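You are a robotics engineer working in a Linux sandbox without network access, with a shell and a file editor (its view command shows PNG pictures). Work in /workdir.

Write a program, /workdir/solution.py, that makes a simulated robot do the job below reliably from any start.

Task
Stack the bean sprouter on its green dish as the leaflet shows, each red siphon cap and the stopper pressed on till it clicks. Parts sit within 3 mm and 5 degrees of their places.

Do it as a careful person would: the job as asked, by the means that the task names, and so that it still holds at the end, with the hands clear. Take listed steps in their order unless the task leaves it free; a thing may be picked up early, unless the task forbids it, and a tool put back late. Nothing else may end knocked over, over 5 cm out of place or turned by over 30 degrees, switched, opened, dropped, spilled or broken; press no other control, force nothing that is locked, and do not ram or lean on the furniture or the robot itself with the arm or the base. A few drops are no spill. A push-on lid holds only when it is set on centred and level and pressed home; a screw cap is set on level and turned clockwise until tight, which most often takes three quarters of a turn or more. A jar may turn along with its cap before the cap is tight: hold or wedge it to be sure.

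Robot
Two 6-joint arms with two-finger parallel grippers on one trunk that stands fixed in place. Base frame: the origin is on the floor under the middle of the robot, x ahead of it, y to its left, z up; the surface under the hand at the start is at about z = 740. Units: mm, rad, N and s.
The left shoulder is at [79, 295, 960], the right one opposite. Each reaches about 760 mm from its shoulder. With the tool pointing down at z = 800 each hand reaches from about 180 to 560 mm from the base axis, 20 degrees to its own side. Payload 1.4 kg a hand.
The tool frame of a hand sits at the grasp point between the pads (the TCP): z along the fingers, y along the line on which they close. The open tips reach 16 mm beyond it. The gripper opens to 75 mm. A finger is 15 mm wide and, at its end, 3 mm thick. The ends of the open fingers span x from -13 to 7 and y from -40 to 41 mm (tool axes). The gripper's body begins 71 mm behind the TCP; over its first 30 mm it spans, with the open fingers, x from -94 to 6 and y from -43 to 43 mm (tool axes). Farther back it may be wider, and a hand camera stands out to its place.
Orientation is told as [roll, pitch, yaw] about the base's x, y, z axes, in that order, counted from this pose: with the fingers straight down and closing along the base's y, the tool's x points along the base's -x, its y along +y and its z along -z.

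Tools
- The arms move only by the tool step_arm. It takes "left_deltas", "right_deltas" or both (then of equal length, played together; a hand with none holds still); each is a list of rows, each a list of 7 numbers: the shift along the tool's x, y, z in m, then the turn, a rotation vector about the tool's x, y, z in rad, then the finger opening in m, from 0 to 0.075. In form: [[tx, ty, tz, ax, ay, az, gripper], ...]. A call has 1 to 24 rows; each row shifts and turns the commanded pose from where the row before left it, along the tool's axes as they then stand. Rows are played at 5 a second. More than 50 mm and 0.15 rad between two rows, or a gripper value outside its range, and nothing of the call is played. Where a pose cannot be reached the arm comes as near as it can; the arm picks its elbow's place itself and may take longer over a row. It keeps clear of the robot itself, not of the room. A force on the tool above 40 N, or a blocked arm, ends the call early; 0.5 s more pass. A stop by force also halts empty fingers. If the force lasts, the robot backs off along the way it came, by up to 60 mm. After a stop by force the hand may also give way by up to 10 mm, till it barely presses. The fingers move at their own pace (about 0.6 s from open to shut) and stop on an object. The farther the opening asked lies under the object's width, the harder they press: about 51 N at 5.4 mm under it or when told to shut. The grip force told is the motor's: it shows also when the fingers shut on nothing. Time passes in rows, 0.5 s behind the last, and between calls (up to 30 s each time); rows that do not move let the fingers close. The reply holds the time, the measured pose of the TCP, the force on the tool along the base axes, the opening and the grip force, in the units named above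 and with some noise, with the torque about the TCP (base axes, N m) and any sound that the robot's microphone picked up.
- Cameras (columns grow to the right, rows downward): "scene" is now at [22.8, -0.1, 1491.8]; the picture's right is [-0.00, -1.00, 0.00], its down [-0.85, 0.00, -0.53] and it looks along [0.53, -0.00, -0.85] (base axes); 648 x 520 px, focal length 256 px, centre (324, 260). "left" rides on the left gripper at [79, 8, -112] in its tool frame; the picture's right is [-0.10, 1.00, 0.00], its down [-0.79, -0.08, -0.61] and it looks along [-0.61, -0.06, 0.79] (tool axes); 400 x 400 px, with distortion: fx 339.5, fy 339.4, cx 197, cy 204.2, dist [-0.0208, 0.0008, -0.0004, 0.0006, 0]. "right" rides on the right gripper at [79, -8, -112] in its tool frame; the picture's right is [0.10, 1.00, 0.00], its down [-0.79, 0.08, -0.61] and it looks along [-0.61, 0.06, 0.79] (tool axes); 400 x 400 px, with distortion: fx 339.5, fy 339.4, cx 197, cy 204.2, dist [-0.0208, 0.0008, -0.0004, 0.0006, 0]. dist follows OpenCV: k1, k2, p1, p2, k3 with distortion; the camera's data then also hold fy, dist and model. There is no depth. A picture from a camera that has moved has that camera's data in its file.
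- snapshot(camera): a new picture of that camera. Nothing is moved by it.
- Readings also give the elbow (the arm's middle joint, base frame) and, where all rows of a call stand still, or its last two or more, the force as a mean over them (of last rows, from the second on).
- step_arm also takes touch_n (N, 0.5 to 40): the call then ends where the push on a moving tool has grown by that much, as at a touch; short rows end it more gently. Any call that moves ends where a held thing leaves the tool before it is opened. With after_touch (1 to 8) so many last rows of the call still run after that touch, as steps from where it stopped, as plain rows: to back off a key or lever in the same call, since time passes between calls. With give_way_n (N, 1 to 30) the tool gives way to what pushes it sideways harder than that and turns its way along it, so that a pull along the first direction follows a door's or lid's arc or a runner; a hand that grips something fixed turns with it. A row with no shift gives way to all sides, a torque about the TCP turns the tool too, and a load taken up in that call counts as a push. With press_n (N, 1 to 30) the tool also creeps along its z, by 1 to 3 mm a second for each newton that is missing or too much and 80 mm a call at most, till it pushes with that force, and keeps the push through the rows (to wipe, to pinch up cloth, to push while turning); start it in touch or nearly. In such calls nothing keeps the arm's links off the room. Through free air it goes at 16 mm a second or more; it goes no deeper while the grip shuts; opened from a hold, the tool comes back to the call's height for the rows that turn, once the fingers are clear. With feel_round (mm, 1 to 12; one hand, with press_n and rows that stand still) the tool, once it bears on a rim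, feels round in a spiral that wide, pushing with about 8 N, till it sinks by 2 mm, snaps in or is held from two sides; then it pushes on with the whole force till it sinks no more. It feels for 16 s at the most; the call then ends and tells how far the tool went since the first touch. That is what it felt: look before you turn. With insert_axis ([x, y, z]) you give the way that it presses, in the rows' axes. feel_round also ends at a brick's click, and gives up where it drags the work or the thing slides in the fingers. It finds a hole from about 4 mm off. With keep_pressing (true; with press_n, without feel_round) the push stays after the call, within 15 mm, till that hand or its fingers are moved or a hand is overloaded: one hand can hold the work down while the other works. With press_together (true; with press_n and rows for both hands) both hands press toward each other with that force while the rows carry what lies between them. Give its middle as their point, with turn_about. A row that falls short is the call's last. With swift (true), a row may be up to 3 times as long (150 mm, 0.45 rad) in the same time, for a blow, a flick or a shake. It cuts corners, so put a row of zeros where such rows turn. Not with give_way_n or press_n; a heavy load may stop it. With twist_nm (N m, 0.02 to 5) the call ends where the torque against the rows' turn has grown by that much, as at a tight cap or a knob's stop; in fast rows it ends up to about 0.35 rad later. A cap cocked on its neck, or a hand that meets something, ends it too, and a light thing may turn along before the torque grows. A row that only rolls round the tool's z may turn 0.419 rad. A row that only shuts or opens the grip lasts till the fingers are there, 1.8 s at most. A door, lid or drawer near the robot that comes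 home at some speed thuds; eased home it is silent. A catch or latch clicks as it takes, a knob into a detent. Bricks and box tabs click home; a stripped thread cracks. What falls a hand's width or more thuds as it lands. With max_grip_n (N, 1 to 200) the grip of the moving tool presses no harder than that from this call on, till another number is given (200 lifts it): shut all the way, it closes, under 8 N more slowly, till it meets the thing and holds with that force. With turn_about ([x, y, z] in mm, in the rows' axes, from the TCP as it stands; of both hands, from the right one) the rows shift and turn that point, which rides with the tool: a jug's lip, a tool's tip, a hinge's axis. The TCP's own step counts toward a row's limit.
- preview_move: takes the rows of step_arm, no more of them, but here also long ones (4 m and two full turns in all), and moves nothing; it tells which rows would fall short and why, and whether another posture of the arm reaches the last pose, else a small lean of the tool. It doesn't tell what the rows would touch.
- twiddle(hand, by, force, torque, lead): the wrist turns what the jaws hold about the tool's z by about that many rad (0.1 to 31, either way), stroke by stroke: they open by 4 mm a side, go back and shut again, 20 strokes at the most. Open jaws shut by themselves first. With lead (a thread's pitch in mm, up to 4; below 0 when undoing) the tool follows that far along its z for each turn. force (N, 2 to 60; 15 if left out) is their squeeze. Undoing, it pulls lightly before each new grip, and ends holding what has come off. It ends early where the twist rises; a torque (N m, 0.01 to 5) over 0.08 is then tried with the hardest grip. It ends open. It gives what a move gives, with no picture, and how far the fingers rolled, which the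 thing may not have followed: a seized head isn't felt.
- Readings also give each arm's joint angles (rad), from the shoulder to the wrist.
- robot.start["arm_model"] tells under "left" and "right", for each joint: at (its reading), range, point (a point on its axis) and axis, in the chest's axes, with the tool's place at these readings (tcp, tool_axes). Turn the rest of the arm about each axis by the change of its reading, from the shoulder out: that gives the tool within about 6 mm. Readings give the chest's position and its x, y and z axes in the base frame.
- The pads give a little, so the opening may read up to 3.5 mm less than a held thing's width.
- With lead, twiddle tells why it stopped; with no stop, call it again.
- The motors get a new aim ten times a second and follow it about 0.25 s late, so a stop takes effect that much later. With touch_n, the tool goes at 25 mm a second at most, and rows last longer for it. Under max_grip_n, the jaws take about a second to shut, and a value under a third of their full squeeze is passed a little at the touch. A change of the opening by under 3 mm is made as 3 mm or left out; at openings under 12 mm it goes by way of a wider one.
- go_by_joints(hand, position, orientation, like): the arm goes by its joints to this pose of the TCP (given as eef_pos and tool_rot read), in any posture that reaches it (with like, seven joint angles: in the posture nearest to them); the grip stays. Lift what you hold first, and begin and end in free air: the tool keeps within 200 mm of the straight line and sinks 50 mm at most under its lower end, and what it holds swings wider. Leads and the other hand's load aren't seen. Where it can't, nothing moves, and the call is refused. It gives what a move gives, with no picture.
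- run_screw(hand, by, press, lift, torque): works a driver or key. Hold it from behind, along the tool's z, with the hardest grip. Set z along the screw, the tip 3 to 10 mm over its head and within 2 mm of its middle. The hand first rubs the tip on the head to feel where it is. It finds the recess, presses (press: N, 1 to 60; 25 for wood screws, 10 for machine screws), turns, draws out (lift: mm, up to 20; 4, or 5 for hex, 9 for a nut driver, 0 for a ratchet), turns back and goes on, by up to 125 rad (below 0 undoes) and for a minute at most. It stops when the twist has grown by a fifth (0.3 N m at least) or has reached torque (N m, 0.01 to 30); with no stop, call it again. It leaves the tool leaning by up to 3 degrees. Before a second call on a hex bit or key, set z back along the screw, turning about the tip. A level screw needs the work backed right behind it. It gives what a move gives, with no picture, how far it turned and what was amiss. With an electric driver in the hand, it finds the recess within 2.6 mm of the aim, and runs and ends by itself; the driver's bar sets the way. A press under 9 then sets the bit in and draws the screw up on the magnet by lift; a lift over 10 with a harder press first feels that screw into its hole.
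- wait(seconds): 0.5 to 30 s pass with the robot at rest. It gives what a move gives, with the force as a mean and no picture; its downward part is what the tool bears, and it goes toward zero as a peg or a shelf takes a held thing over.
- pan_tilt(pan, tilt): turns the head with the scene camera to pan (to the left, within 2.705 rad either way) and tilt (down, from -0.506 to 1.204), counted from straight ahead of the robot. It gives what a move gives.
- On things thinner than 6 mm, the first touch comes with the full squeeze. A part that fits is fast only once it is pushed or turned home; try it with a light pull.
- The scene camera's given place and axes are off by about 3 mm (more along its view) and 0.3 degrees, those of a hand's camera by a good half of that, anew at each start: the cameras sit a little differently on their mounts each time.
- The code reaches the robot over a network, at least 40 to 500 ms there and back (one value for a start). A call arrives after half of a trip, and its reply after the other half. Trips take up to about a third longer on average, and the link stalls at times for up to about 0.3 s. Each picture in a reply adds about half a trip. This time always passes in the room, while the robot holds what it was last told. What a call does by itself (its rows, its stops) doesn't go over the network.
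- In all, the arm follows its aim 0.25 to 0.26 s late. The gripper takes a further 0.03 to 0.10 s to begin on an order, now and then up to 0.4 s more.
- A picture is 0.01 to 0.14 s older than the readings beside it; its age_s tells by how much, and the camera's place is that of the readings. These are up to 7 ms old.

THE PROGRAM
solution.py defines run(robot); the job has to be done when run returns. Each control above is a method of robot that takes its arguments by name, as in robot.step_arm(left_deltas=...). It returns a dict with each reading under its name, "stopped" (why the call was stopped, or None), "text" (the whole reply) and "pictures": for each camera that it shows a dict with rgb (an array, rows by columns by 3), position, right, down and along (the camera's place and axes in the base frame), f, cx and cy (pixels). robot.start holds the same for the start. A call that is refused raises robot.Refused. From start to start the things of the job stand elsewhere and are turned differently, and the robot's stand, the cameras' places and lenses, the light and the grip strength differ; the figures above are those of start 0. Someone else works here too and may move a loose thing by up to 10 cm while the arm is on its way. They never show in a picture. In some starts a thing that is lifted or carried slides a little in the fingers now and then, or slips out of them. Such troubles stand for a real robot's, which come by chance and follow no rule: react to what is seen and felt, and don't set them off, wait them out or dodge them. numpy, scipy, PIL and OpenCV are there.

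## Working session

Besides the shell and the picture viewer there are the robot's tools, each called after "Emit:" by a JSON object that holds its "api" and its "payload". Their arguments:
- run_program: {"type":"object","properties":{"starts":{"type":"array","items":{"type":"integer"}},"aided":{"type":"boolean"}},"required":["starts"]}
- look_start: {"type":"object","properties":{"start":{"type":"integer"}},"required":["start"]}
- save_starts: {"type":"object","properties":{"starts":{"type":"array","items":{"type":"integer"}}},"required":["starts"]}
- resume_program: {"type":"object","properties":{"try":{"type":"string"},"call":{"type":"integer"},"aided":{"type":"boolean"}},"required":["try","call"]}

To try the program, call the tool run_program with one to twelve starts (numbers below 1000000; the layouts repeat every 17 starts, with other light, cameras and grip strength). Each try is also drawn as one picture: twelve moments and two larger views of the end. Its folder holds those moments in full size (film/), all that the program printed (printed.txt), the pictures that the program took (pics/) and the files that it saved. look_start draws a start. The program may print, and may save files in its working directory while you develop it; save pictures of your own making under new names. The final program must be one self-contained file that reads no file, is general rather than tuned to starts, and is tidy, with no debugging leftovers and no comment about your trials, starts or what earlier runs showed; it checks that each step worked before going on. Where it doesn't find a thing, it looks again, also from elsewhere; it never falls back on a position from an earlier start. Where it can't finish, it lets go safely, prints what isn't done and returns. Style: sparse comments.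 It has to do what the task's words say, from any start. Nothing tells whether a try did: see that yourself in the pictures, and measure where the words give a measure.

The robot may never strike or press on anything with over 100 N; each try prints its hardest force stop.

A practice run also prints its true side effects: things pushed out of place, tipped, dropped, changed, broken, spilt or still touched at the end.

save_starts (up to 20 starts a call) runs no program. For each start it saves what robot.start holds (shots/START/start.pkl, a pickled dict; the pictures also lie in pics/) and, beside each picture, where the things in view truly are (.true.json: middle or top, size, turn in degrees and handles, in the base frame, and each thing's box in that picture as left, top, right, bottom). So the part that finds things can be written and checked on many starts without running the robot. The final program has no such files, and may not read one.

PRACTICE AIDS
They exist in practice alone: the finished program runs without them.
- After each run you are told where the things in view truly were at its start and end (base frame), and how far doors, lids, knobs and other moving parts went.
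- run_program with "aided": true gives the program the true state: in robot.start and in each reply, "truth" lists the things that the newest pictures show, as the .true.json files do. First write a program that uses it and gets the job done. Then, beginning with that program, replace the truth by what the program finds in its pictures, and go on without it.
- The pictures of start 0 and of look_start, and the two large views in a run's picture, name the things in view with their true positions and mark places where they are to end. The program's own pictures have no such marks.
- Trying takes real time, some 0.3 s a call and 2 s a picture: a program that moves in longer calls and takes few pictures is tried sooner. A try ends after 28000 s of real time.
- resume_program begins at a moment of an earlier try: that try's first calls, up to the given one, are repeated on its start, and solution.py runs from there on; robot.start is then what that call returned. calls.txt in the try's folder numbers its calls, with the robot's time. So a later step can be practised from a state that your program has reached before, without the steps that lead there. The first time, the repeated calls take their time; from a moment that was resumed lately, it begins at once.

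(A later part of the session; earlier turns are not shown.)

View /workdir/m0.png

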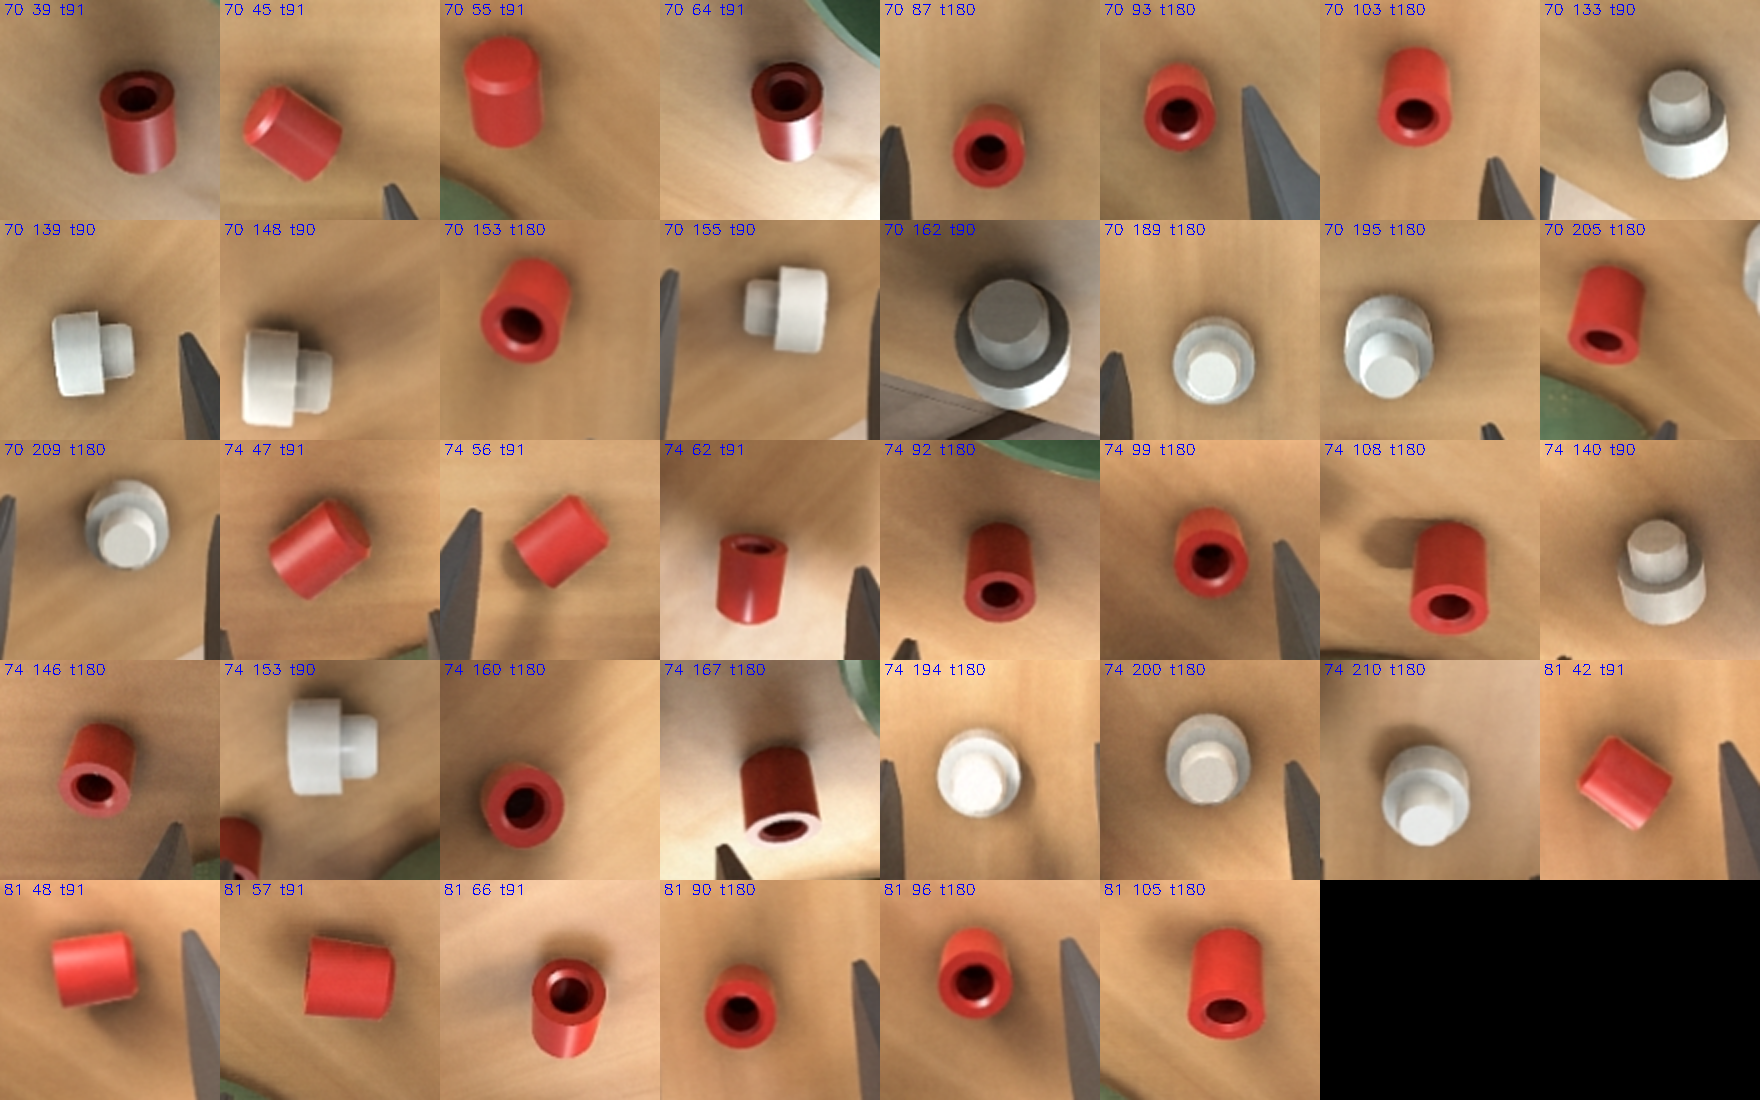

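```bash
cd /workdir && ls && ls dev && cat dev/build.sh && cat src/a_geo.py
```

```text
__pycache__
dev
m0.png
m1.png
pics
runs
shots
solution.py
src
start0
t1.py
all.py
base0.py
build.sh
calls.py
dbg.py
drop.py
e1.py
e2.py
e3.py
e4.py
e5.py
ed.py
fits.pkl
hist
kin.py
lib.py
mont.py
n.sh
odd.pkl
odd.py
rec.py
replay.py
shear.pkl
src_v1
src_v2
t10.py
t11.py
t12.py
t13.py
t14.py
t15.py
t16.py
t17.py
t18.py
t19.py
t2.py
t3.py
t4.py
t5.py
t6.py
t7.py
t8.py
t9.py
verdict.py
vis0.py
x1.py
x2.py
x3.py
#!/bin/bash
cd /workdir
if [ "$1" = final ]; then cat src/*.py | grep -v '#DBG' > solution.py; elif [ "$1" = drop ]; then cat src/*.py dev/dbg.py dev/drop.py dev/rec.py > solution.py; else cat src/*.py dev/dbg.py dev/rec.py > solution.py; fi
python3 -m py_compile solution.py && wc -l solution.py
mkdir -p dev/hist; cp solution.py dev/hist/$(date +%H%M%S)_$1.py
"""Stacks the bean sprouter on its dish. Units: mm, rad, N."""
import itertools
from contextlib import suppress
from copy import copy
from dataclasses import dataclass, field, replace
from functools import lru_cache

import cv2
import numpy as np
from scipy import ndimage
from scipy.spatial.transform import Rotation

TABLE = 740.0
UP = np.array([0.0, 0.0, 1.0])
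FLAT = np.array([1.0, 1.0, 0.0])
DOWN_AXES = np.diag([-1.0, 1.0, -1.0])


# Geometry

def norm(v):
    return np.linalg.norm(v, axis=-1)


def apart(a, b):
    return norm((a - b) * FLAT)


def unit(v):
    return v / np.maximum(norm(v), 1e-9)[..., None]


def turn(vector):
    return cv2.Rodrigues(np.asarray(vector, float))[0]


def turn_of(matrix):
    return Rotation.from_matrix(matrix).as_rotvec()


def angle_between(a, b):
    return np.arctan2(norm(np.cross(a, b)), a @ b)


def turn_between(a, b):
    return turn(unit(np.cross(a, b)) * angle_between(a, b))


def angle_about(axis, a, b):
    return np.arctan2(np.linalg.det([axis, a, b]), a @ b - (axis @ a) * (axis @ b))


def leaning(yaw, pitch):
    """Tool axes with level jaws and the fingers leaning by pitch toward the heading yaw."""
    return turn(UP * yaw) @ turn([0, -pitch, 0]) @ DOWN_AXES


@dataclass(eq=False)
class Pose:
    pos: np.ndarray
    axes: np.ndarray

    def shifted(self, shift):
        return Pose(self.pos + shift, self.axes)

    def inverse(self):
        return Pose(-self.pos @ self.axes, self.axes.T)

    def carry(self, points):
        return self.pos + points @ self.axes.T


class Shape:
    """A solid of revolution, given by its section (radius, height) and the corners that show as lines."""

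    def __init__(self, name, colour, section, creases=()):
        self.name, self.colour, self.creases = name, colour, creases
        self.section = np.array(section, float)
        self.radius, self.height = self.section.max(0)
        self.small = self.radius < 30
        self.contrast = 0.45 if colour == "red" else 0.7
        self.normals = unit((np.roll(self.section, -1, 0) - self.section)[:, ::-1] * [1, -1])
        solid = np.zeros((250, 350), np.uint8)
        cv2.fillPoly(solid, [np.int32(np.round(5 * self.section)) + [0, 5]], 1)
        self.solid = cv2.erode(solid, np.ones((3, 3))) > 0


SPIGOT = [(59, 0), (61.5, 3), (61.5, 6.8), (66, 6.8)]
BOWL = [(0, 0), *SPIGOT, (66, 44), (64.1, 44), (62.6, 42), (62.6, 9)]
DISH = Shape("dish", "dull green", [(0, 0), (62, 0), (66, 6), (66, 40), (62.6, 40), (61.1, 38), (61.1, 4), (0, 4)], [3])
TRAY = Shape("tray", "white", [*BOWL, (5, 9), (5, 22), (3.5, 24), (1.7, 24), (1.7, 9), (0, 9)], [12])
CAPPED_TRAY = Shape("tray", "white", [*BOWL, (10.2, 9), (10.2, 27.7), (8.3, 30.3), (0, 30.3)])
LID = Shape("lid", "vivid green", [(9, 0), *SPIGOT, (66, 10.3), (18.1, 14), (16.1, 16), (16.1, 26), (10.7, 26),
                                   (9, 24)], [10])
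CAP = Shape("siphon cap", "red", [(0, 0), (10.2, 0), (10.2, 20.7), (8.3, 23.3), (0, 23.3)], [3])
STOPPER = Shape("stopper", "white", [(0, 0), (7.1, 0), (8.6, 1.5), (8.6, 10), (13.2, 10), (13.2, 23), (12, 24.3),
                                     (0, 24.3)])


@dataclass(eq=False)
class Thing:
    """A part in its place. A sighting also tells the share of edges that match and the way it is least sure of."""
    shape: Shape
    foot: np.ndarray
    axis: np.ndarray = field(default_factory=UP.copy)
    match: float = 0.0
    doubt: np.ndarray = field(default_factory=UP.copy)

    def at(self, height):
        return self.foot + self.axis * height

    @property
    def middle(self):
        return self.at(self.shape.height / 2)

    @property
    def tilt(self):
        return angle_between(self.axis, UP)

    @property
    def toppled(self):
        return self.tilt > 0.9

    @property
    def bottom(self):
        return self.middle[2] - self.half_height

    @property
    def half_height(self):
        return self.shape.height / 2 * abs(self.axis[2]) + self.shape.radius * np.sin(self.tilt)

    def shifted(self, shift):
        return replace(self, foot=self.foot + shift)

    def carried(self, pose):
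        return replace(self, foot=pose.carry(self.foot), axis=pose.axes @ self.axis)

    def pointing(self, axis):
        return replace(self, foot=self.middle - axis * self.shape.height / 2, axis=axis)

    def hull(self):
        """Points round both ends of the cylinder that holds the thing."""
        angles = np.arange(24) * np.pi / 12
        ring = self.shape.radius * np.c_[np.cos(angles), np.sin(angles)] @ np.linalg.svd(self.axis[None])[2][1:]
        return np.vstack([end + ring * k for end in (self.foot, self.at(self.shape.height)) for k in (0.4, 1)])

    def outline(self, eye, spacing):
        """Points and tangents of the contours that face an eye, hidden ones included."""
        section, normals = self.shape.section, self.shape.normals
        rise = self.axis @ (eye - self.foot)
        away, toward = norm(eye - self.at(rise)), unit(eye - self.at(rise))
        points, tangents = [], []
        for k, ((r, z), (next_r, next_z)) in enumerate(zip(section, np.roll(section, -1, 0))):
            if r == 0:
                continue
            before, after = normals[k - 1], normals[k]
            a = np.linspace(0, 2 * np.pi, max(16, int(2 * np.pi * r / spacing)), endpoint=False)
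            sight = np.c_[away * np.cos(a) - r, np.full(len(a), rise - z)]
            faces = (sight @ before > 0).astype(int) + (sight @ after > 0)
            convex = before[0] * after[1] > before[1] * after[0]
            a = a[(faces == 1) & convex | (faces == 2) & (k in self.shape.creases)]
            points.append(np.c_[r * np.cos(a), r * np.sin(a), np.full(len(a), z)])
            tangents.append(np.c_[-np.sin(a), np.cos(a), np.zeros(len(a))])
            if next_r == r and next_z - z > 5 and away > r:
                heights = np.arange(z + 0.5, next_z, spacing)[:, None]
                for side in (-1, 1):
                    points.append([r * r / away, side * r * np.sqrt(1 - (r / away) ** 2), 0] + heights * UP)
                    tangents.append(0 * heights + UP)
        frame = np.array([toward, np.cross(self.axis, toward), self.axis])
        return self.foot + np.vstack(points) @ frame, np.vstack(tangents) @ frame

    def hides(self, eye, points):
        rays, start = unit(eye - points), points - self.foot
        t = np.arange(0.4, 150, 0.8)
        z = (start @ self.axis)[:, None] + (rays @ self.axis)[:, None] * t
        rr = (start * start).sum(1)[:, None] + 2 * (start * rays).sum(1)[:, None] * t + t * t - z * z
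        rows, columns = np.int32(5 * z + 5.5), np.int32(5 * np.sqrt(np.maximum(rr, 0)) + 0.5)
        return self.shape.solid[np.clip(rows, 0, 249), np.minimum(columns, 349)].any(1)
```

```bash
cd /workdir && cat src/b_vis.py
```

```text
# Vision

CELL = 2.0
MAP = np.dstack(np.meshgrid(np.arange(160, 860, CELL), np.arange(-700, 660, CELL), 0.0, indexing="ij"))


def disc(radius):
    size = 2 * int(radius) + 1
    return cv2.getStructuringElement(cv2.MORPH_ELLIPSE, (size, size))


def ramp(value, low, high):
    return np.clip((value - low) / (high - low), 0, 1)


def camera_pose(picture):
    axes = np.array([picture["right"], picture["down"], picture["along"]]).T
    return Pose(np.array(picture["position"], float), turn(turn_of(axes)))


class View:
    """A picture with its camera. Pixels that are not free are hidden by something and are left out."""

    def __init__(self, picture, camera):
        self.eye, self.axes = camera.pos, camera.axes
        self.focal = np.array([picture["f"], picture.get("fy", picture["f"])])
        self.centre = np.array([picture["cx"], picture["cy"]])
        self.dist = np.array(picture.get("dist", np.zeros(5)), float)
        r, g, b = cv2.split(cv2.GaussianBlur(np.float32(picture["rgb"]), (0, 0), 0.8))
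        self.rgb = picture["rgb"]  #DBG
        total = r + g + b + 1
        self.tones = np.dstack([total / 3, 1.5 * (r - g), 1.5 * ((r + g) / 2 - b)])
        self.free = np.ones(r.shape, bool)
        purple, warm = (r - 2 * g + b) / total, (r - b) / total
        pale = (abs(purple) < 0.04) & (abs(warm) < 0.09) & (total > 1.25 * np.median(total))
        warm = warm - (np.median(warm[pale]) if pale.sum() > 100 else 0)
        green, vivid = ramp(-purple, 0.04, 0.08) * ramp((g - r) / total, -0.02, 0.02), ramp(-purple, 0.22, 0.32)
        self.colours = {
            "red": ramp(purple, 0.1, 0.26),
            "dull green": green * (1 - 0.35 * vivid),
            "vivid green": green * (0.65 + 0.35 * vivid),
            "blue": ramp(-warm, 0.06, 0.14),
            "white": ramp(abs(purple), 0.07, 0.035) * ramp(abs(warm), 0.13, 0.05)
            * ramp(total / np.median(total), 0.55, 0.85)}

    def project(self, points):
        c = (points - self.eye) @ self.axes
        x, y = c[..., 0] / np.maximum(c[..., 2], 1), c[..., 1] / np.maximum(c[..., 2], 1)
        k1, k2, p1, p2, k3 = self.dist
        rr = np.minimum(x * x + y * y, 1.5)
        k = 1 + rr * (k1 + rr * (k2 + rr * k3))
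        bent = [x * k + 2 * p1 * x * y + p2 * (rr + 2 * x * x), y * k + p1 * (rr + 2 * y * y) + 2 * p2 * x * y]
        return np.stack(bent, -1) * self.focal + self.centre

    def ray(self, pixel):
        xy = ((pixel - self.centre) / self.focal).reshape(1, 1, 2)
        return unit(self.axes @ np.append(cv2.undistortPoints(xy, np.eye(3), self.dist), 1))

    def at_height(self, point, z):
        """The point at a given height on the line of sight through another."""
        return self.eye + (point - self.eye) * (z - self.eye[2]) / (point - self.eye)[2]

    def scale(self, thing):
        return self.focal[0] / norm(thing.middle - self.eye)

    @staticmethod
    def sample(image, pixels):
        return cv2.remap(image, np.float32(pixels), None, cv2.INTER_LINEAR, borderMode=cv2.BORDER_REPLICATE)

    def shows(self, pixels):
        size = np.array(self.free.shape[::-1])
        index = np.int32(np.round(np.clip(pixels, 0, size - 1)))
        return ((pixels > 3) & (pixels < size - 4)).all(-1) & self.free[index[..., 1], index[..., 0]]

    def cover(self, points, margin=0):
        """The pixels within the convex hull of some points."""
        mask = np.zeros(self.free.shape, np.uint8)
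        pixels = np.int32(np.round(np.clip(self.project(points), -9999, 9999)))
        cv2.fillConvexPoly(mask, cv2.convexHull(pixels), 1)
        return cv2.dilate(mask, disc(margin)) > 0

    def silhouette(self, thing, margin=0):
        return self.cover(thing.outline(self.eye, 4)[0], margin)

    def without(self, things, margin=3.0):
        view = copy(self)
        for thing in things:
            view.free = view.free & ~self.silhouette(thing, 1 + margin * self.scale(thing))
        return view

    def tint(self, thing):
        """The share of a thing's silhouette that has its colour."""
        inside = self.silhouette(thing) & self.free
        return self.colours[thing.shape.colour][inside].sum() / (inside.sum() + 1)

    def spots(self, shape, floor=TABLE):
        """Places where a patch of the shape's colour and size stands out, the likeliest first."""
        pixels = self.project(MAP + UP * (floor + shape.height / 2))
        seen = np.float32(self.shows(pixels))
        colour = self.sample(self.colours[shape.colour], pixels) * seen
        rim = shape.radius + 0.35 * shape.height
        kernels = [np.float32(disc(r / CELL)) for r in (shape.radius, rim, rim + 14)]
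        sums, areas = ([cv2.filter2D(image, -1, k, borderType=cv2.BORDER_CONSTANT) for k in kernels]
                       for image in (colour, seen))
        score = (sums[0] / np.maximum(areas[0], 0.6 * kernels[0].sum())
                 - (sums[2] - sums[1]) / (areas[2] - areas[1] + 1) * (1.5 if shape.small else 0.7))
        found = []
        while score.max() > shape.contrast and len(found) < 6:
            place = MAP.reshape(-1, 3)[score.argmax()]
            found.append(Thing(shape, place + UP * floor, match=score.max()))
            score[norm(MAP - place) < 1.7 * shape.radius] = 0
        return found

    def contour(self, thing, spacing, others=()):
        """The visible contour of a thing: points, their pixels and the normals in the picture."""
        points, tangents = thing.outline(self.eye, spacing / self.scale(thing))
        for other in (thing, *others):
            keep = ~other.hides(self.eye, points)
            points, tangents = points[keep], tangents[keep]
        pixels = self.project(points)
        return points, pixels, unit(self.project(points + 0.2 * tangents) - pixels)[:, ::-1] * [1, -1]

    def search(self, thing, within, others=()):
        """Shifts a thing across the picture, by some mm at most, to where edges and colour match best."""
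        small, reach = thing.shape.small, int(within * self.scale(thing)) + 1
        _, pixels, normals = self.contour(thing, 2 if small else 4, others)
        bins = np.int32(np.round(np.arctan2(normals[:, 1], normals[:, 0]) / np.pi * 12)) % 12
        tones = cv2.GaussianBlur(self.tones, (0, 0), 1)
        gx, gy = cv2.Sobel(tones, cv2.CV_32F, 1, 0) / 8, cv2.Sobel(tones, cv2.CV_32F, 0, 1) / 8
        strength = np.hypot(norm(gx), norm(gy)) + 1e-3
        weight = (0.2 + cv2.dilate(self.colours[thing.shape.colour], disc(3))) * self.free
        score = np.zeros((2 * reach + 1, 2 * reach + 1))
        near = ((pixels > -reach) & (pixels < np.array(self.free.shape[::-1]) + reach - 1)).all(1)
        for k in range(12):
            across = norm(gx * np.cos(k * np.pi / 12) + gy * np.sin(k * np.pi / 12))
            edge = np.float32((across / strength) ** 12 * across / (across + 6) * weight)
            edge = np.pad(cv2.GaussianBlur(cv2.dilate(edge, disc(1)), (0, 0), 1 if small else 1.5), 2 * reach)
            for x, y in np.int32(np.round(pixels[near & (bins == k)])) + reach:
                score += edge[y:y + 2 * reach + 1, x:x + 2 * reach + 1]
        shift = np.array(np.unravel_index(score.argmax(), score.shape))[::-1] - reach
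        swing = turn_between(thing.middle - self.eye, self.ray(self.project(thing.middle) + shift))
        return thing.shifted(self.eye + swing @ (thing.middle - self.eye) - thing.middle)

    def edges(self, pixels, normals, reach):
        """How far along each normal the nearest clear edge lies, and how clear it is."""
        steps = np.arange(-reach - 1, reach + 1.01, 0.5)
        line = pixels[:, None] + normals[:, None] * steps[:, None]
        tones = self.sample(self.tones, line)
        slope = norm(tones[:, 2:] - tones[:, :-2]) * self.shows(line[:, 1:-1])
        a, b, c, steps = slope[:, :-2], slope[:, 1:-1], slope[:, 2:], steps[2:-2]
        peak = (b >= a) & (b > c) & (a > 0) & (c > 0)
        best = np.arange(len(pixels)), (np.sqrt(b) * peak * np.exp(-(steps / reach) ** 2)).argmax(1)
        a, b, c, peak = a[best], b[best], c[best], peak[best]
        offsets = steps[best[1]] + peak * 0.25 * (a - c) / np.minimum(a - 2 * b + c, -1e-6)
        return offsets, peak * b * b / (b * b + 64) * self.shows(pixels)

    def fit(self, guess, tilt, others=(), slide=20.0, reach=None):
        """Fits a thing's contour to the edges; tilt and slide tell how far off the guess may be."""
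        thing, prior = guess, np.repeat([slide, tilt], [3, 2]) ** -2.0
        for span in np.round(np.geomspace(reach or (5 if guess.shape.small else 9), 1.6, 7)):
            points, pixels, normals = self.contour(thing, 1.5 if thing.shape.small else 3, others)
            shown = self.shows(pixels).sum()
            if shown < 15:
                return replace(guess, match=0.0)
            offsets, clear = self.edges(pixels, normals, span)
            hinges = np.linalg.svd(thing.axis[None])[2][1:]
            motions = [*np.eye(3), *(np.cross(hinge, points - thing.foot) for hinge in hinges)]
            slopes = np.array([((self.project(points + 1e-3 * m) - pixels) * normals).sum(1) for m in motions]).T * 1e3
            back = np.r_[guess.foot - thing.foot, hinges @ np.cross(thing.axis, guess.axis)]
            step = np.zeros(5)
            for share in (1, 0.5, 0.3, 0.25):
                weights = clear / (1 + ((offsets - slopes @ step) / (share * span)) ** 2) ** 2 / (0.5 * span) ** 2
                step = np.linalg.solve(slopes.T * weights @ slopes + np.diag(prior),
                                       slopes.T * weights @ offsets + prior * back)
            hits = (abs(offsets - slopes @ step) < 1) & (clear > 0.2)
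            doubt = np.linalg.eigh(slopes[hits, :3].T @ slopes[hits, :3])[1][:, 0]
            thing = Thing(thing.shape, thing.foot + step[:3], turn(step[3:] @ hinges) @ thing.axis,
                          hits.sum() / max(shown, 0.3 * len(pixels)), doubt)
        dbg_fit(self, thing, pixels + normals * (slopes @ step)[:, None], hits)  #DBG
        return thing

    def locate(self, guess, within, tilt, others=()):
        """The thing near a guess, or None where the picture does not show it."""
        thing = self.fit(self.search(guess, within, others), tilt, others)
        return thing if thing.match > 0.35 and self.tint(thing) > 0.25 else None

    def examine(self, guess, within):
        """Like locate, for a thing that may have tilted or toppled."""
        small = guess.shape.small
        best = self.locate(guess, within, 0.01 if small and not guess.toppled else 0.05)
        bar = best.match + 0.1 if best else 0.55
        if bar < 0.82:
            for tilt, heading in itertools.product([np.pi / 2] if small else [0.15, 0.35], np.arange(10) * np.pi / 5):
                thing = self.locate(guess.pointing(turn(UP * heading) @ turn([0, tilt, 0]) @ UP), within, 0.15)
                if thing and thing.match > bar:
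                    best, bar = thing, thing.match
        return best
```

```bash
cd /workdir && cat src/c_arm.py
```

```text
# Arms

JAW_ROOM = 24
JOINTS = [0, 1, 3, 4, 5, 6]
JOINT_STIFFNESS = np.array([80, 80, 80, 10, 10, 10]) * 1e3
FINGER = np.array([[-94, 24, -55], [-94, 3, -55], [-7.9, 0, 14.9], [6.6, 0.5, 16.9], [5.6, 3.2, 12],
                   [5.9, 7.3, -12.2], [6.7, 24.4, -55.2], [7, 27, -68]])
WRIST = np.array([-44, 0, -240])
PALM = np.array(list(itertools.product((-94, -60, -27, 6), (-48, 0, 48), (-71, -110, -160, -220))), float)
CAMERA = np.array([(x, y, z) for x, z in ((78, -95), (92, -105), (108, -125), (35, -125)) for y in (-26, 0, 26)], float)


class Trouble(Exception):
    """A step did not work; it may be tried again."""


class Unseen(Trouble):
    """A picture does not show a thing where it was expected."""


def fingers(gap):
    """Points along the outline of each finger, in tool axes."""
    points = np.vstack([np.linspace(a, b, int(norm(b - a) / 9) + 2) for a, b in zip(FINGER, FINGER[1:])])
    return [(points + [0, gap / 2, 0]) * [1, side, 1] for side in (-1, 1)]


@lru_cache
def hand_points(gap):
    return np.vstack([*fingers(gap), PALM, CAMERA])


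def column(thing):
    """The upright cylinder (x, y, radius, top) that holds a thing, with more berth the higher it stands."""
    radius = thing.shape.radius + 0.25 * thing.shape.height * np.sin(thing.tilt) + 0.06 * (thing.bottom - TABLE)
    return [*thing.middle[:2], radius, thing.middle[2] + thing.half_height]


def relief(thing):
    """Columns for the wall or knob of a big part, for reaching what lies in or on it."""
    top = thing.foot[2] + thing.shape.height
    if thing.shape is LID:
        return [[*thing.foot[:2], 16, top]]
    return [[*(thing.foot + turn(UP * a)[0] * 82)[:2], 20, top] for a in np.arange(32) * np.pi / 16]


def gaps(points, columns):
    """How far each point is beside and above each column."""
    columns = np.reshape(columns, (-1, 4))
    return norm(points[:, None, :2] - columns[:, :2]) - columns[:, 2], points[:, None, 2] - columns[:, 3]


def clearance(points, columns):
    return np.maximum(*gaps(points, columns)).min(initial=999)


def lift_over(points, columns, side, top):
    beside, above = gaps(points, columns)
    return (top - above[beside < side]).max(initial=0)


class Chain:
    """Closed-form kinematics of one arm, built from the robot's arm model."""

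    def __init__(self, start, side):
        model, chest = start["arm_model"][side], np.array(start["chest position"])
        self.at = np.array(model["at"])[JOINTS]
        self.range = np.array(model["range"])[JOINTS]
        self.point = np.array(model["point"])[JOINTS] + chest
        self.axis = unit(np.array(model["axis"])[JOINTS])
        self.tool = Pose(np.array(model["tcp"]) + chest, turn(turn_of(np.array(model["tool_axes"]).T)))
        self.wrist = self.point[5] + self.axis[5] * (self.axis[5] @ (self.point[4] - self.point[5]))

    def forward(self, q):
        rot, shift = np.eye(3), np.zeros(3)
        for point, axis, angle in zip(self.point, self.axis, q - self.at):
            step = turn(axis * angle)
            shift, rot = shift + rot @ (point - step @ point), rot @ step
        return Pose(rot @ self.tool.pos + shift, rot @ self.tool.axes)

    def inverse(self, pose):
        """Joint angles for a pose, and the reach that the arm has to spare there."""
        a, p = self.axis, self.point
        rot = pose.axes @ self.tool.axes.T
        wrist = pose.pos + rot @ (self.wrist - self.tool.pos)
        base = angle_about(a[0], self.wrist - p[0], wrist - p[0])
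        back = turn(-a[0] * base)
        rot, wrist = back @ rot, p[0] + back @ (wrist - p[0])
        roll_axis = rot @ a[5]
        side = np.sign(np.linalg.det([a[1], a[4], a[5]]))
        swing = side * (np.arcsin(np.clip(a[1] @ roll_axis, -1, 1)) - np.arcsin(a[1] @ a[5]))
        swung = turn(a[4] * swing)
        pitch = angle_about(a[1], swung @ a[5], roll_axis)
        pitched = turn(a[1] * pitch)
        roll = angle_about(a[5], a[4], swung.T @ pitched.T @ rot @ a[4])
        span = wrist - pitched @ (self.wrist - p[3]) - p[1]
        upper, fore = p[2] - p[1], p[3] - p[2]
        cosine = (span @ span - upper @ upper - fore @ fore) / (2 * norm(upper) * norm(fore))
        bent = angle_about(a[1], upper, fore)
        elbow = np.sign(bent) * np.arccos(np.clip(cosine, -1, 1)) - bent
        shoulder = angle_about(a[1], upper + turn(a[1] * elbow) @ fore, span)
        q = self.at + [base, shoulder, elbow, pitch - shoulder - elbow, swing, roll]
        q[5] = (q[5] + np.pi) % (2 * np.pi) - np.pi
        return q, norm(upper) + norm(fore) - norm(span)

    def slack(self, pose):
        """How well a pose is reached, in mm of reach or its like in joint travel; below 0 it is not."""
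        q, spare = self.inverse(pose)
        travel = np.minimum(q - self.range[:, 0], self.range[:, 1] - q).min()
        return min(spare - 5, 200 * (travel - 0.03))

    def pushing(self, pose, force):
        """The pose to command so that the soft joints bear straight down on something at this pose."""
        q = self.inverse(pose)[0]
        levers = np.array([self.forward(q + step).pos[2] - self.forward(q).pos[2] for step in 1e-4 * np.eye(6)]) / 1e-4
        return self.forward(q - force * levers / JOINT_STIFFNESS)


class Arm:
    """One arm. Its readings are off by a bias and a lean, which it learns from looking at level things."""

    def __init__(self, robot, side):
        self.robot, self.side, self.sign = robot, side, 1 if side == "left" else -1
        self.chain = Chain(robot.start, side)
        self.shoulder = self.chain.point[0] * FLAT
        self.bias, self.lean = np.zeros(3), np.zeros(3)
        self.held, self.clicked, self.registered, self.stopped = None, False, False, False
        self.read(robot.start)
        self.command, self.opening = self.reading, 75
        camera, tool = camera_pose(robot.start["pictures"][side]), self.reading.inverse()
        self.mount = Pose(tool.carry(camera.pos), tool.axes @ camera.axes)
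        self.rest = Pose(np.array([250, 490 * self.sign, TABLE + 250]), leaning(0.8 * self.sign, 0.17))

    def read(self, reply):
        axes = Rotation.from_euler("xyz", reply[self.side + "_tool_rot"]).as_matrix() @ DOWN_AXES
        self.reading = Pose(np.array(reply[self.side + "_eef_pos"], float), axes)
        self.gap, self.joints = reply[self.side + "_finger_gap"], reply[self.side + "_joint angles"]
        self.force = np.array(reply[self.side + "_contact_force"])  #DBG

    def heading(self, pos):
        return np.arctan2(*(pos - self.shoulder)[1::-1])

    def outward(self, pos):
        return unit(pos * FLAT - self.shoulder)

    def true(self, reading):
        lean = turn(UP * self.heading(reading.pos)) @ self.lean
        return Pose(reading.pos + self.bias, turn(lean) @ reading.axes)

    def as_read(self, pose):
        lean = turn(UP * self.heading(pose.pos - self.bias)) @ self.lean
        return Pose(pose.pos - self.bias, turn(-lean) @ pose.axes)

    @property
    def pose(self):
        return self.true(self.reading)

    @property
    def aim(self):
        return self.true(self.command)

    @property
    def load(self):
        return self.held.carried(self.pose)

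    def register(self, seen, known):
        """Learns the errors of the readings from how a thing at a known place was seen."""
        pos, level = self.pose.pos, turn_between(seen.axis, known.axis)
        self.lean = self.lean + turn(-UP * self.heading(pos)) @ turn_of(level)
        self.bias = self.bias + known.foot - pos - level @ (seen.foot - pos)

    def body_room(self, pose):
        camera = pose.carry(self.mount.pos) - self.bias
        trunk = np.interp(camera[2], (900, 1000), (188, 165))
        return min(apart(camera, self.shoulder) - 135, camera[0] - trunk, pose.carry(WRIST)[0] - 140)

    def slack(self, pose):
        return min(self.chain.slack(self.as_read(pose)), self.body_room(pose))

    def reachable(self, pose):
        """The pose, drawn in or out as far as needed to be in reach."""
        for _ in range(80):
            if self.slack(pose) >= 0:
                return pose
            pose = pose.shifted(self.outward(pose.pos) * (3 if self.body_room(pose) < 0 else -3))
        raise Trouble(f"a pose is out of the {self.side} arm's reach")

    def play(self, commands):
        rows = []
        for command in commands:
            shift, rot = self.command.inverse().carry(command.pos), self.command.axes.T @ command.axes
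            rows.append([float(x) for x in (*shift / 1000, *turn_of(rot), self.opening / 1000)])
            self.command = command
        for first in range(0, len(rows), 24):
            reply = self.robot.step_arm(**{self.side + "_deltas": rows[first:first + 24]})
            self.read(reply)
            self.clicked |= any(line.startswith("heard") and "snap" in line for line in reply["text"].splitlines())
            stop = reply["stopped"] or "out of reach" in reply["text"] and "out of reach"
            if stop:
                self.command, self.stopped = self.reading, True
            if self.held and self.gap < 2:
                self.held, stop = None, "the part has slipped out"
            if stop:
                raise Trouble(f"the {self.side} arm stopped: {stop}")

    def restate(self):
        """Rows only add to the commanded pose, which a stop has changed; this sets it outright."""
        angles = Rotation.from_matrix(self.command.axes @ DOWN_AXES).as_euler("xyz")
        with suppress(self.robot.Refused):
            self.read(self.robot.go_by_joints(hand=self.side, position=self.command.pos.tolist(),
                                              orientation=angles.tolist(), like=list(self.joints)))
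            self.stopped = False

    def follow(self, poses, step=30.0, pause=0):
        """Moves through poses in straight lines, by so many mm a row, and pauses for some rows."""
        commands = [self.command]
        for pose in poses:
            start, end = commands[-1], self.as_read(pose)
            shift, swing = end.pos - start.pos, turn_of(end.axes @ start.axes.T)
            count = int(max(norm(shift) / step, norm(swing) / 0.13)) + 1
            for t in np.arange(1, count + 1) / count:
                commands.append(Pose(start.pos + t * shift, turn(t * swing) @ start.axes))
        self.play(commands[1:] + commands[-1:] * pause)

    def nudge(self, shift, swing=(0, 0, 0), step=5.0):
        self.follow([self.reachable(Pose(self.aim.pos + shift, turn(swing) @ self.aim.axes))], step, pause=1)

    def settle(self, pos, within=1.2):
        """Works off what sag and friction leave between the tool and its goal; tells whether it got near."""
        for _ in range(4):
            if not within < norm(pos - self.pose.pos) < 10 * within:
                break
            self.nudge(np.clip(0.7 * (pos - self.pose.pos), -3.5 * within, 3.5 * within))
        return norm(pos - self.pose.pos) < 4

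    def close_in(self, pose):
        """Comes straight down on a grip; tells whether the way was free."""
        self.follow([pose.shifted(UP * 36)], 8, pause=1)
        self.settle(pose.pos + UP * 36, 3)
        self.nudge(UP * (pose.pos - self.pose.pos + 2), step=8)
        return self.settle(pose.pos)

        self.opening = opening
        self.play([self.command] * 3)

    def lower(self, depth):
        """Lowers the hand by about some depth, until it rests lightly on something."""
        goal = self.chain.pushing(self.command.shifted(-UP * depth), 1.2)
        for _ in range(12):
            self.follow([self.true(goal)], 3, pause=1)
            if self.reading.pos[2] - self.command.pos[2] > 6.5:
                return
            goal = self.chain.pushing(self.command.shifted(-UP), 0.5)
        raise Trouble(f"the {self.side} hand felt nothing under it")

    def release(self):
        """Takes the strain off, lets go and draws the hand up."""
        self.held = None
        self.follow([self.pose], 5, pause=1)
        self.set_grip(self.gap + JAW_ROOM)
        self.nudge(UP * 45, step=10)

    def press(self):
        """Bears down and eases off, harder each time, until a click is heard."""
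        rest, self.clicked = self.reading, False
        for peak in (20, 25, 30):
            forces = [*np.linspace(3, peak, 13), peak, peak, *np.linspace(peak, 1.5, 9)]
            with suppress(Trouble):
                self.play([self.chain.pushing(rest, force) for force in forces])
            dbg("     press", peak, self.force, self.reading.pos - rest.pos, self.clicked)  #DBG
            if self.clicked:
                return
            if not self.held or norm(self.reading.pos - rest.pos) > 8:
                break
        raise Trouble("no click was heard")

    def body(self, pose, gap):
        """Points on the hand, on what it holds and under the forearm."""
        points = pose.carry(np.vstack([hand_points(gap), *([self.held.hull()] if self.held else [])]))
        forearm = np.linspace(pose.carry(WRIST), self.chain.point[1], 16)[:10] - 40 * UP
        side = 35 * np.cross(UP, self.outward(pose.pos))
        return np.vstack([points, forearm - side, forearm + side])

    def travel(self, goal, columns):
        """Goes up, swings about the shoulder just clear of the columns, and comes down on the goal."""
        start, goal = self.aim, self.reachable(goal)
        gap, sag = max(self.gap, self.opening), UP * max(0, start.pos[2] - self.pose.pos[2])
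        sweep = self.heading(goal.pos) - self.heading(start.pos)
        shift = turn(-UP * sweep) @ (goal.pos - self.shoulder) + self.shoulder - start.pos
        twist = self.chain.inverse(goal)[0][5] - self.chain.inverse(start)[0][5]
        twist = twist * self.chain.axis[5] @ self.chain.tool.axes
        swing = turn_of(turn(-UP * sweep) @ goal.axes @ turn(-twist) @ start.axes.T)
        path = []
        for t in np.linspace(0, 1, int(norm(self.body(goal, gap) - self.body(start, gap)).max() / 22) + 2):
            about = turn(UP * sweep * t)
            path.append(Pose(self.shoulder + about @ (start.pos + t * shift - self.shoulder),
                             about @ turn(t * swing) @ start.axes @ turn(t * twist)))
        columns = [*columns, [0, 0, 9999, TABLE]]
        heights = np.array([pose.pos[2] + lift_over(self.body(pose, gap) - sag, columns, 35, 22) for pose in path])
        heights = np.minimum(np.maximum.accumulate(heights), np.maximum.accumulate(heights[::-1])[::-1])
        path = [self.reachable(pose.shifted(UP * (z - pose.pos[2]))) for pose, z in zip(path, heights)]
        self.follow([*path, goal], 30 if self.held else 45, pause=2)

    def look(self):
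        picture = self.robot.snapshot(camera=self.side)["pictures"][self.side]
        camera, back = camera_pose(picture), self.mount.inverse()
        self.reading = Pose(camera.carry(back.pos), camera.axes @ back.axes)
        view = View(picture, Pose(self.pose.carry(self.mount.pos), self.pose.axes @ self.mount.axes))
        view.free[int(view.centre[1] + 0.29 * view.focal[1]):] = False
        for finger in fingers(self.gap):
            view.free &= ~view.cover(self.pose.carry(finger), 9)
        return view

    def check_held(self, within, others=()):
        """Looks how the held thing now sits in the fingers, and gives the picture."""
        view, guess = self.look(), self.load
        free = view.free
        view.free = free | guess.shape.small
        thing = view.fit(view.search(guess, within, others), 0.02 if guess.shape.small else 0.05, others)
        view.free = free
        if thing.match > 0.6:
            self.held = thing.carried(self.pose.inverse())
        dbg("  held", thing.carried(self.pose.inverse()), "moved", norm(thing.middle - guess.middle), np.degrees(angle_between(thing.axis, guess.axis)), self.gap)  #DBG
        return view
```

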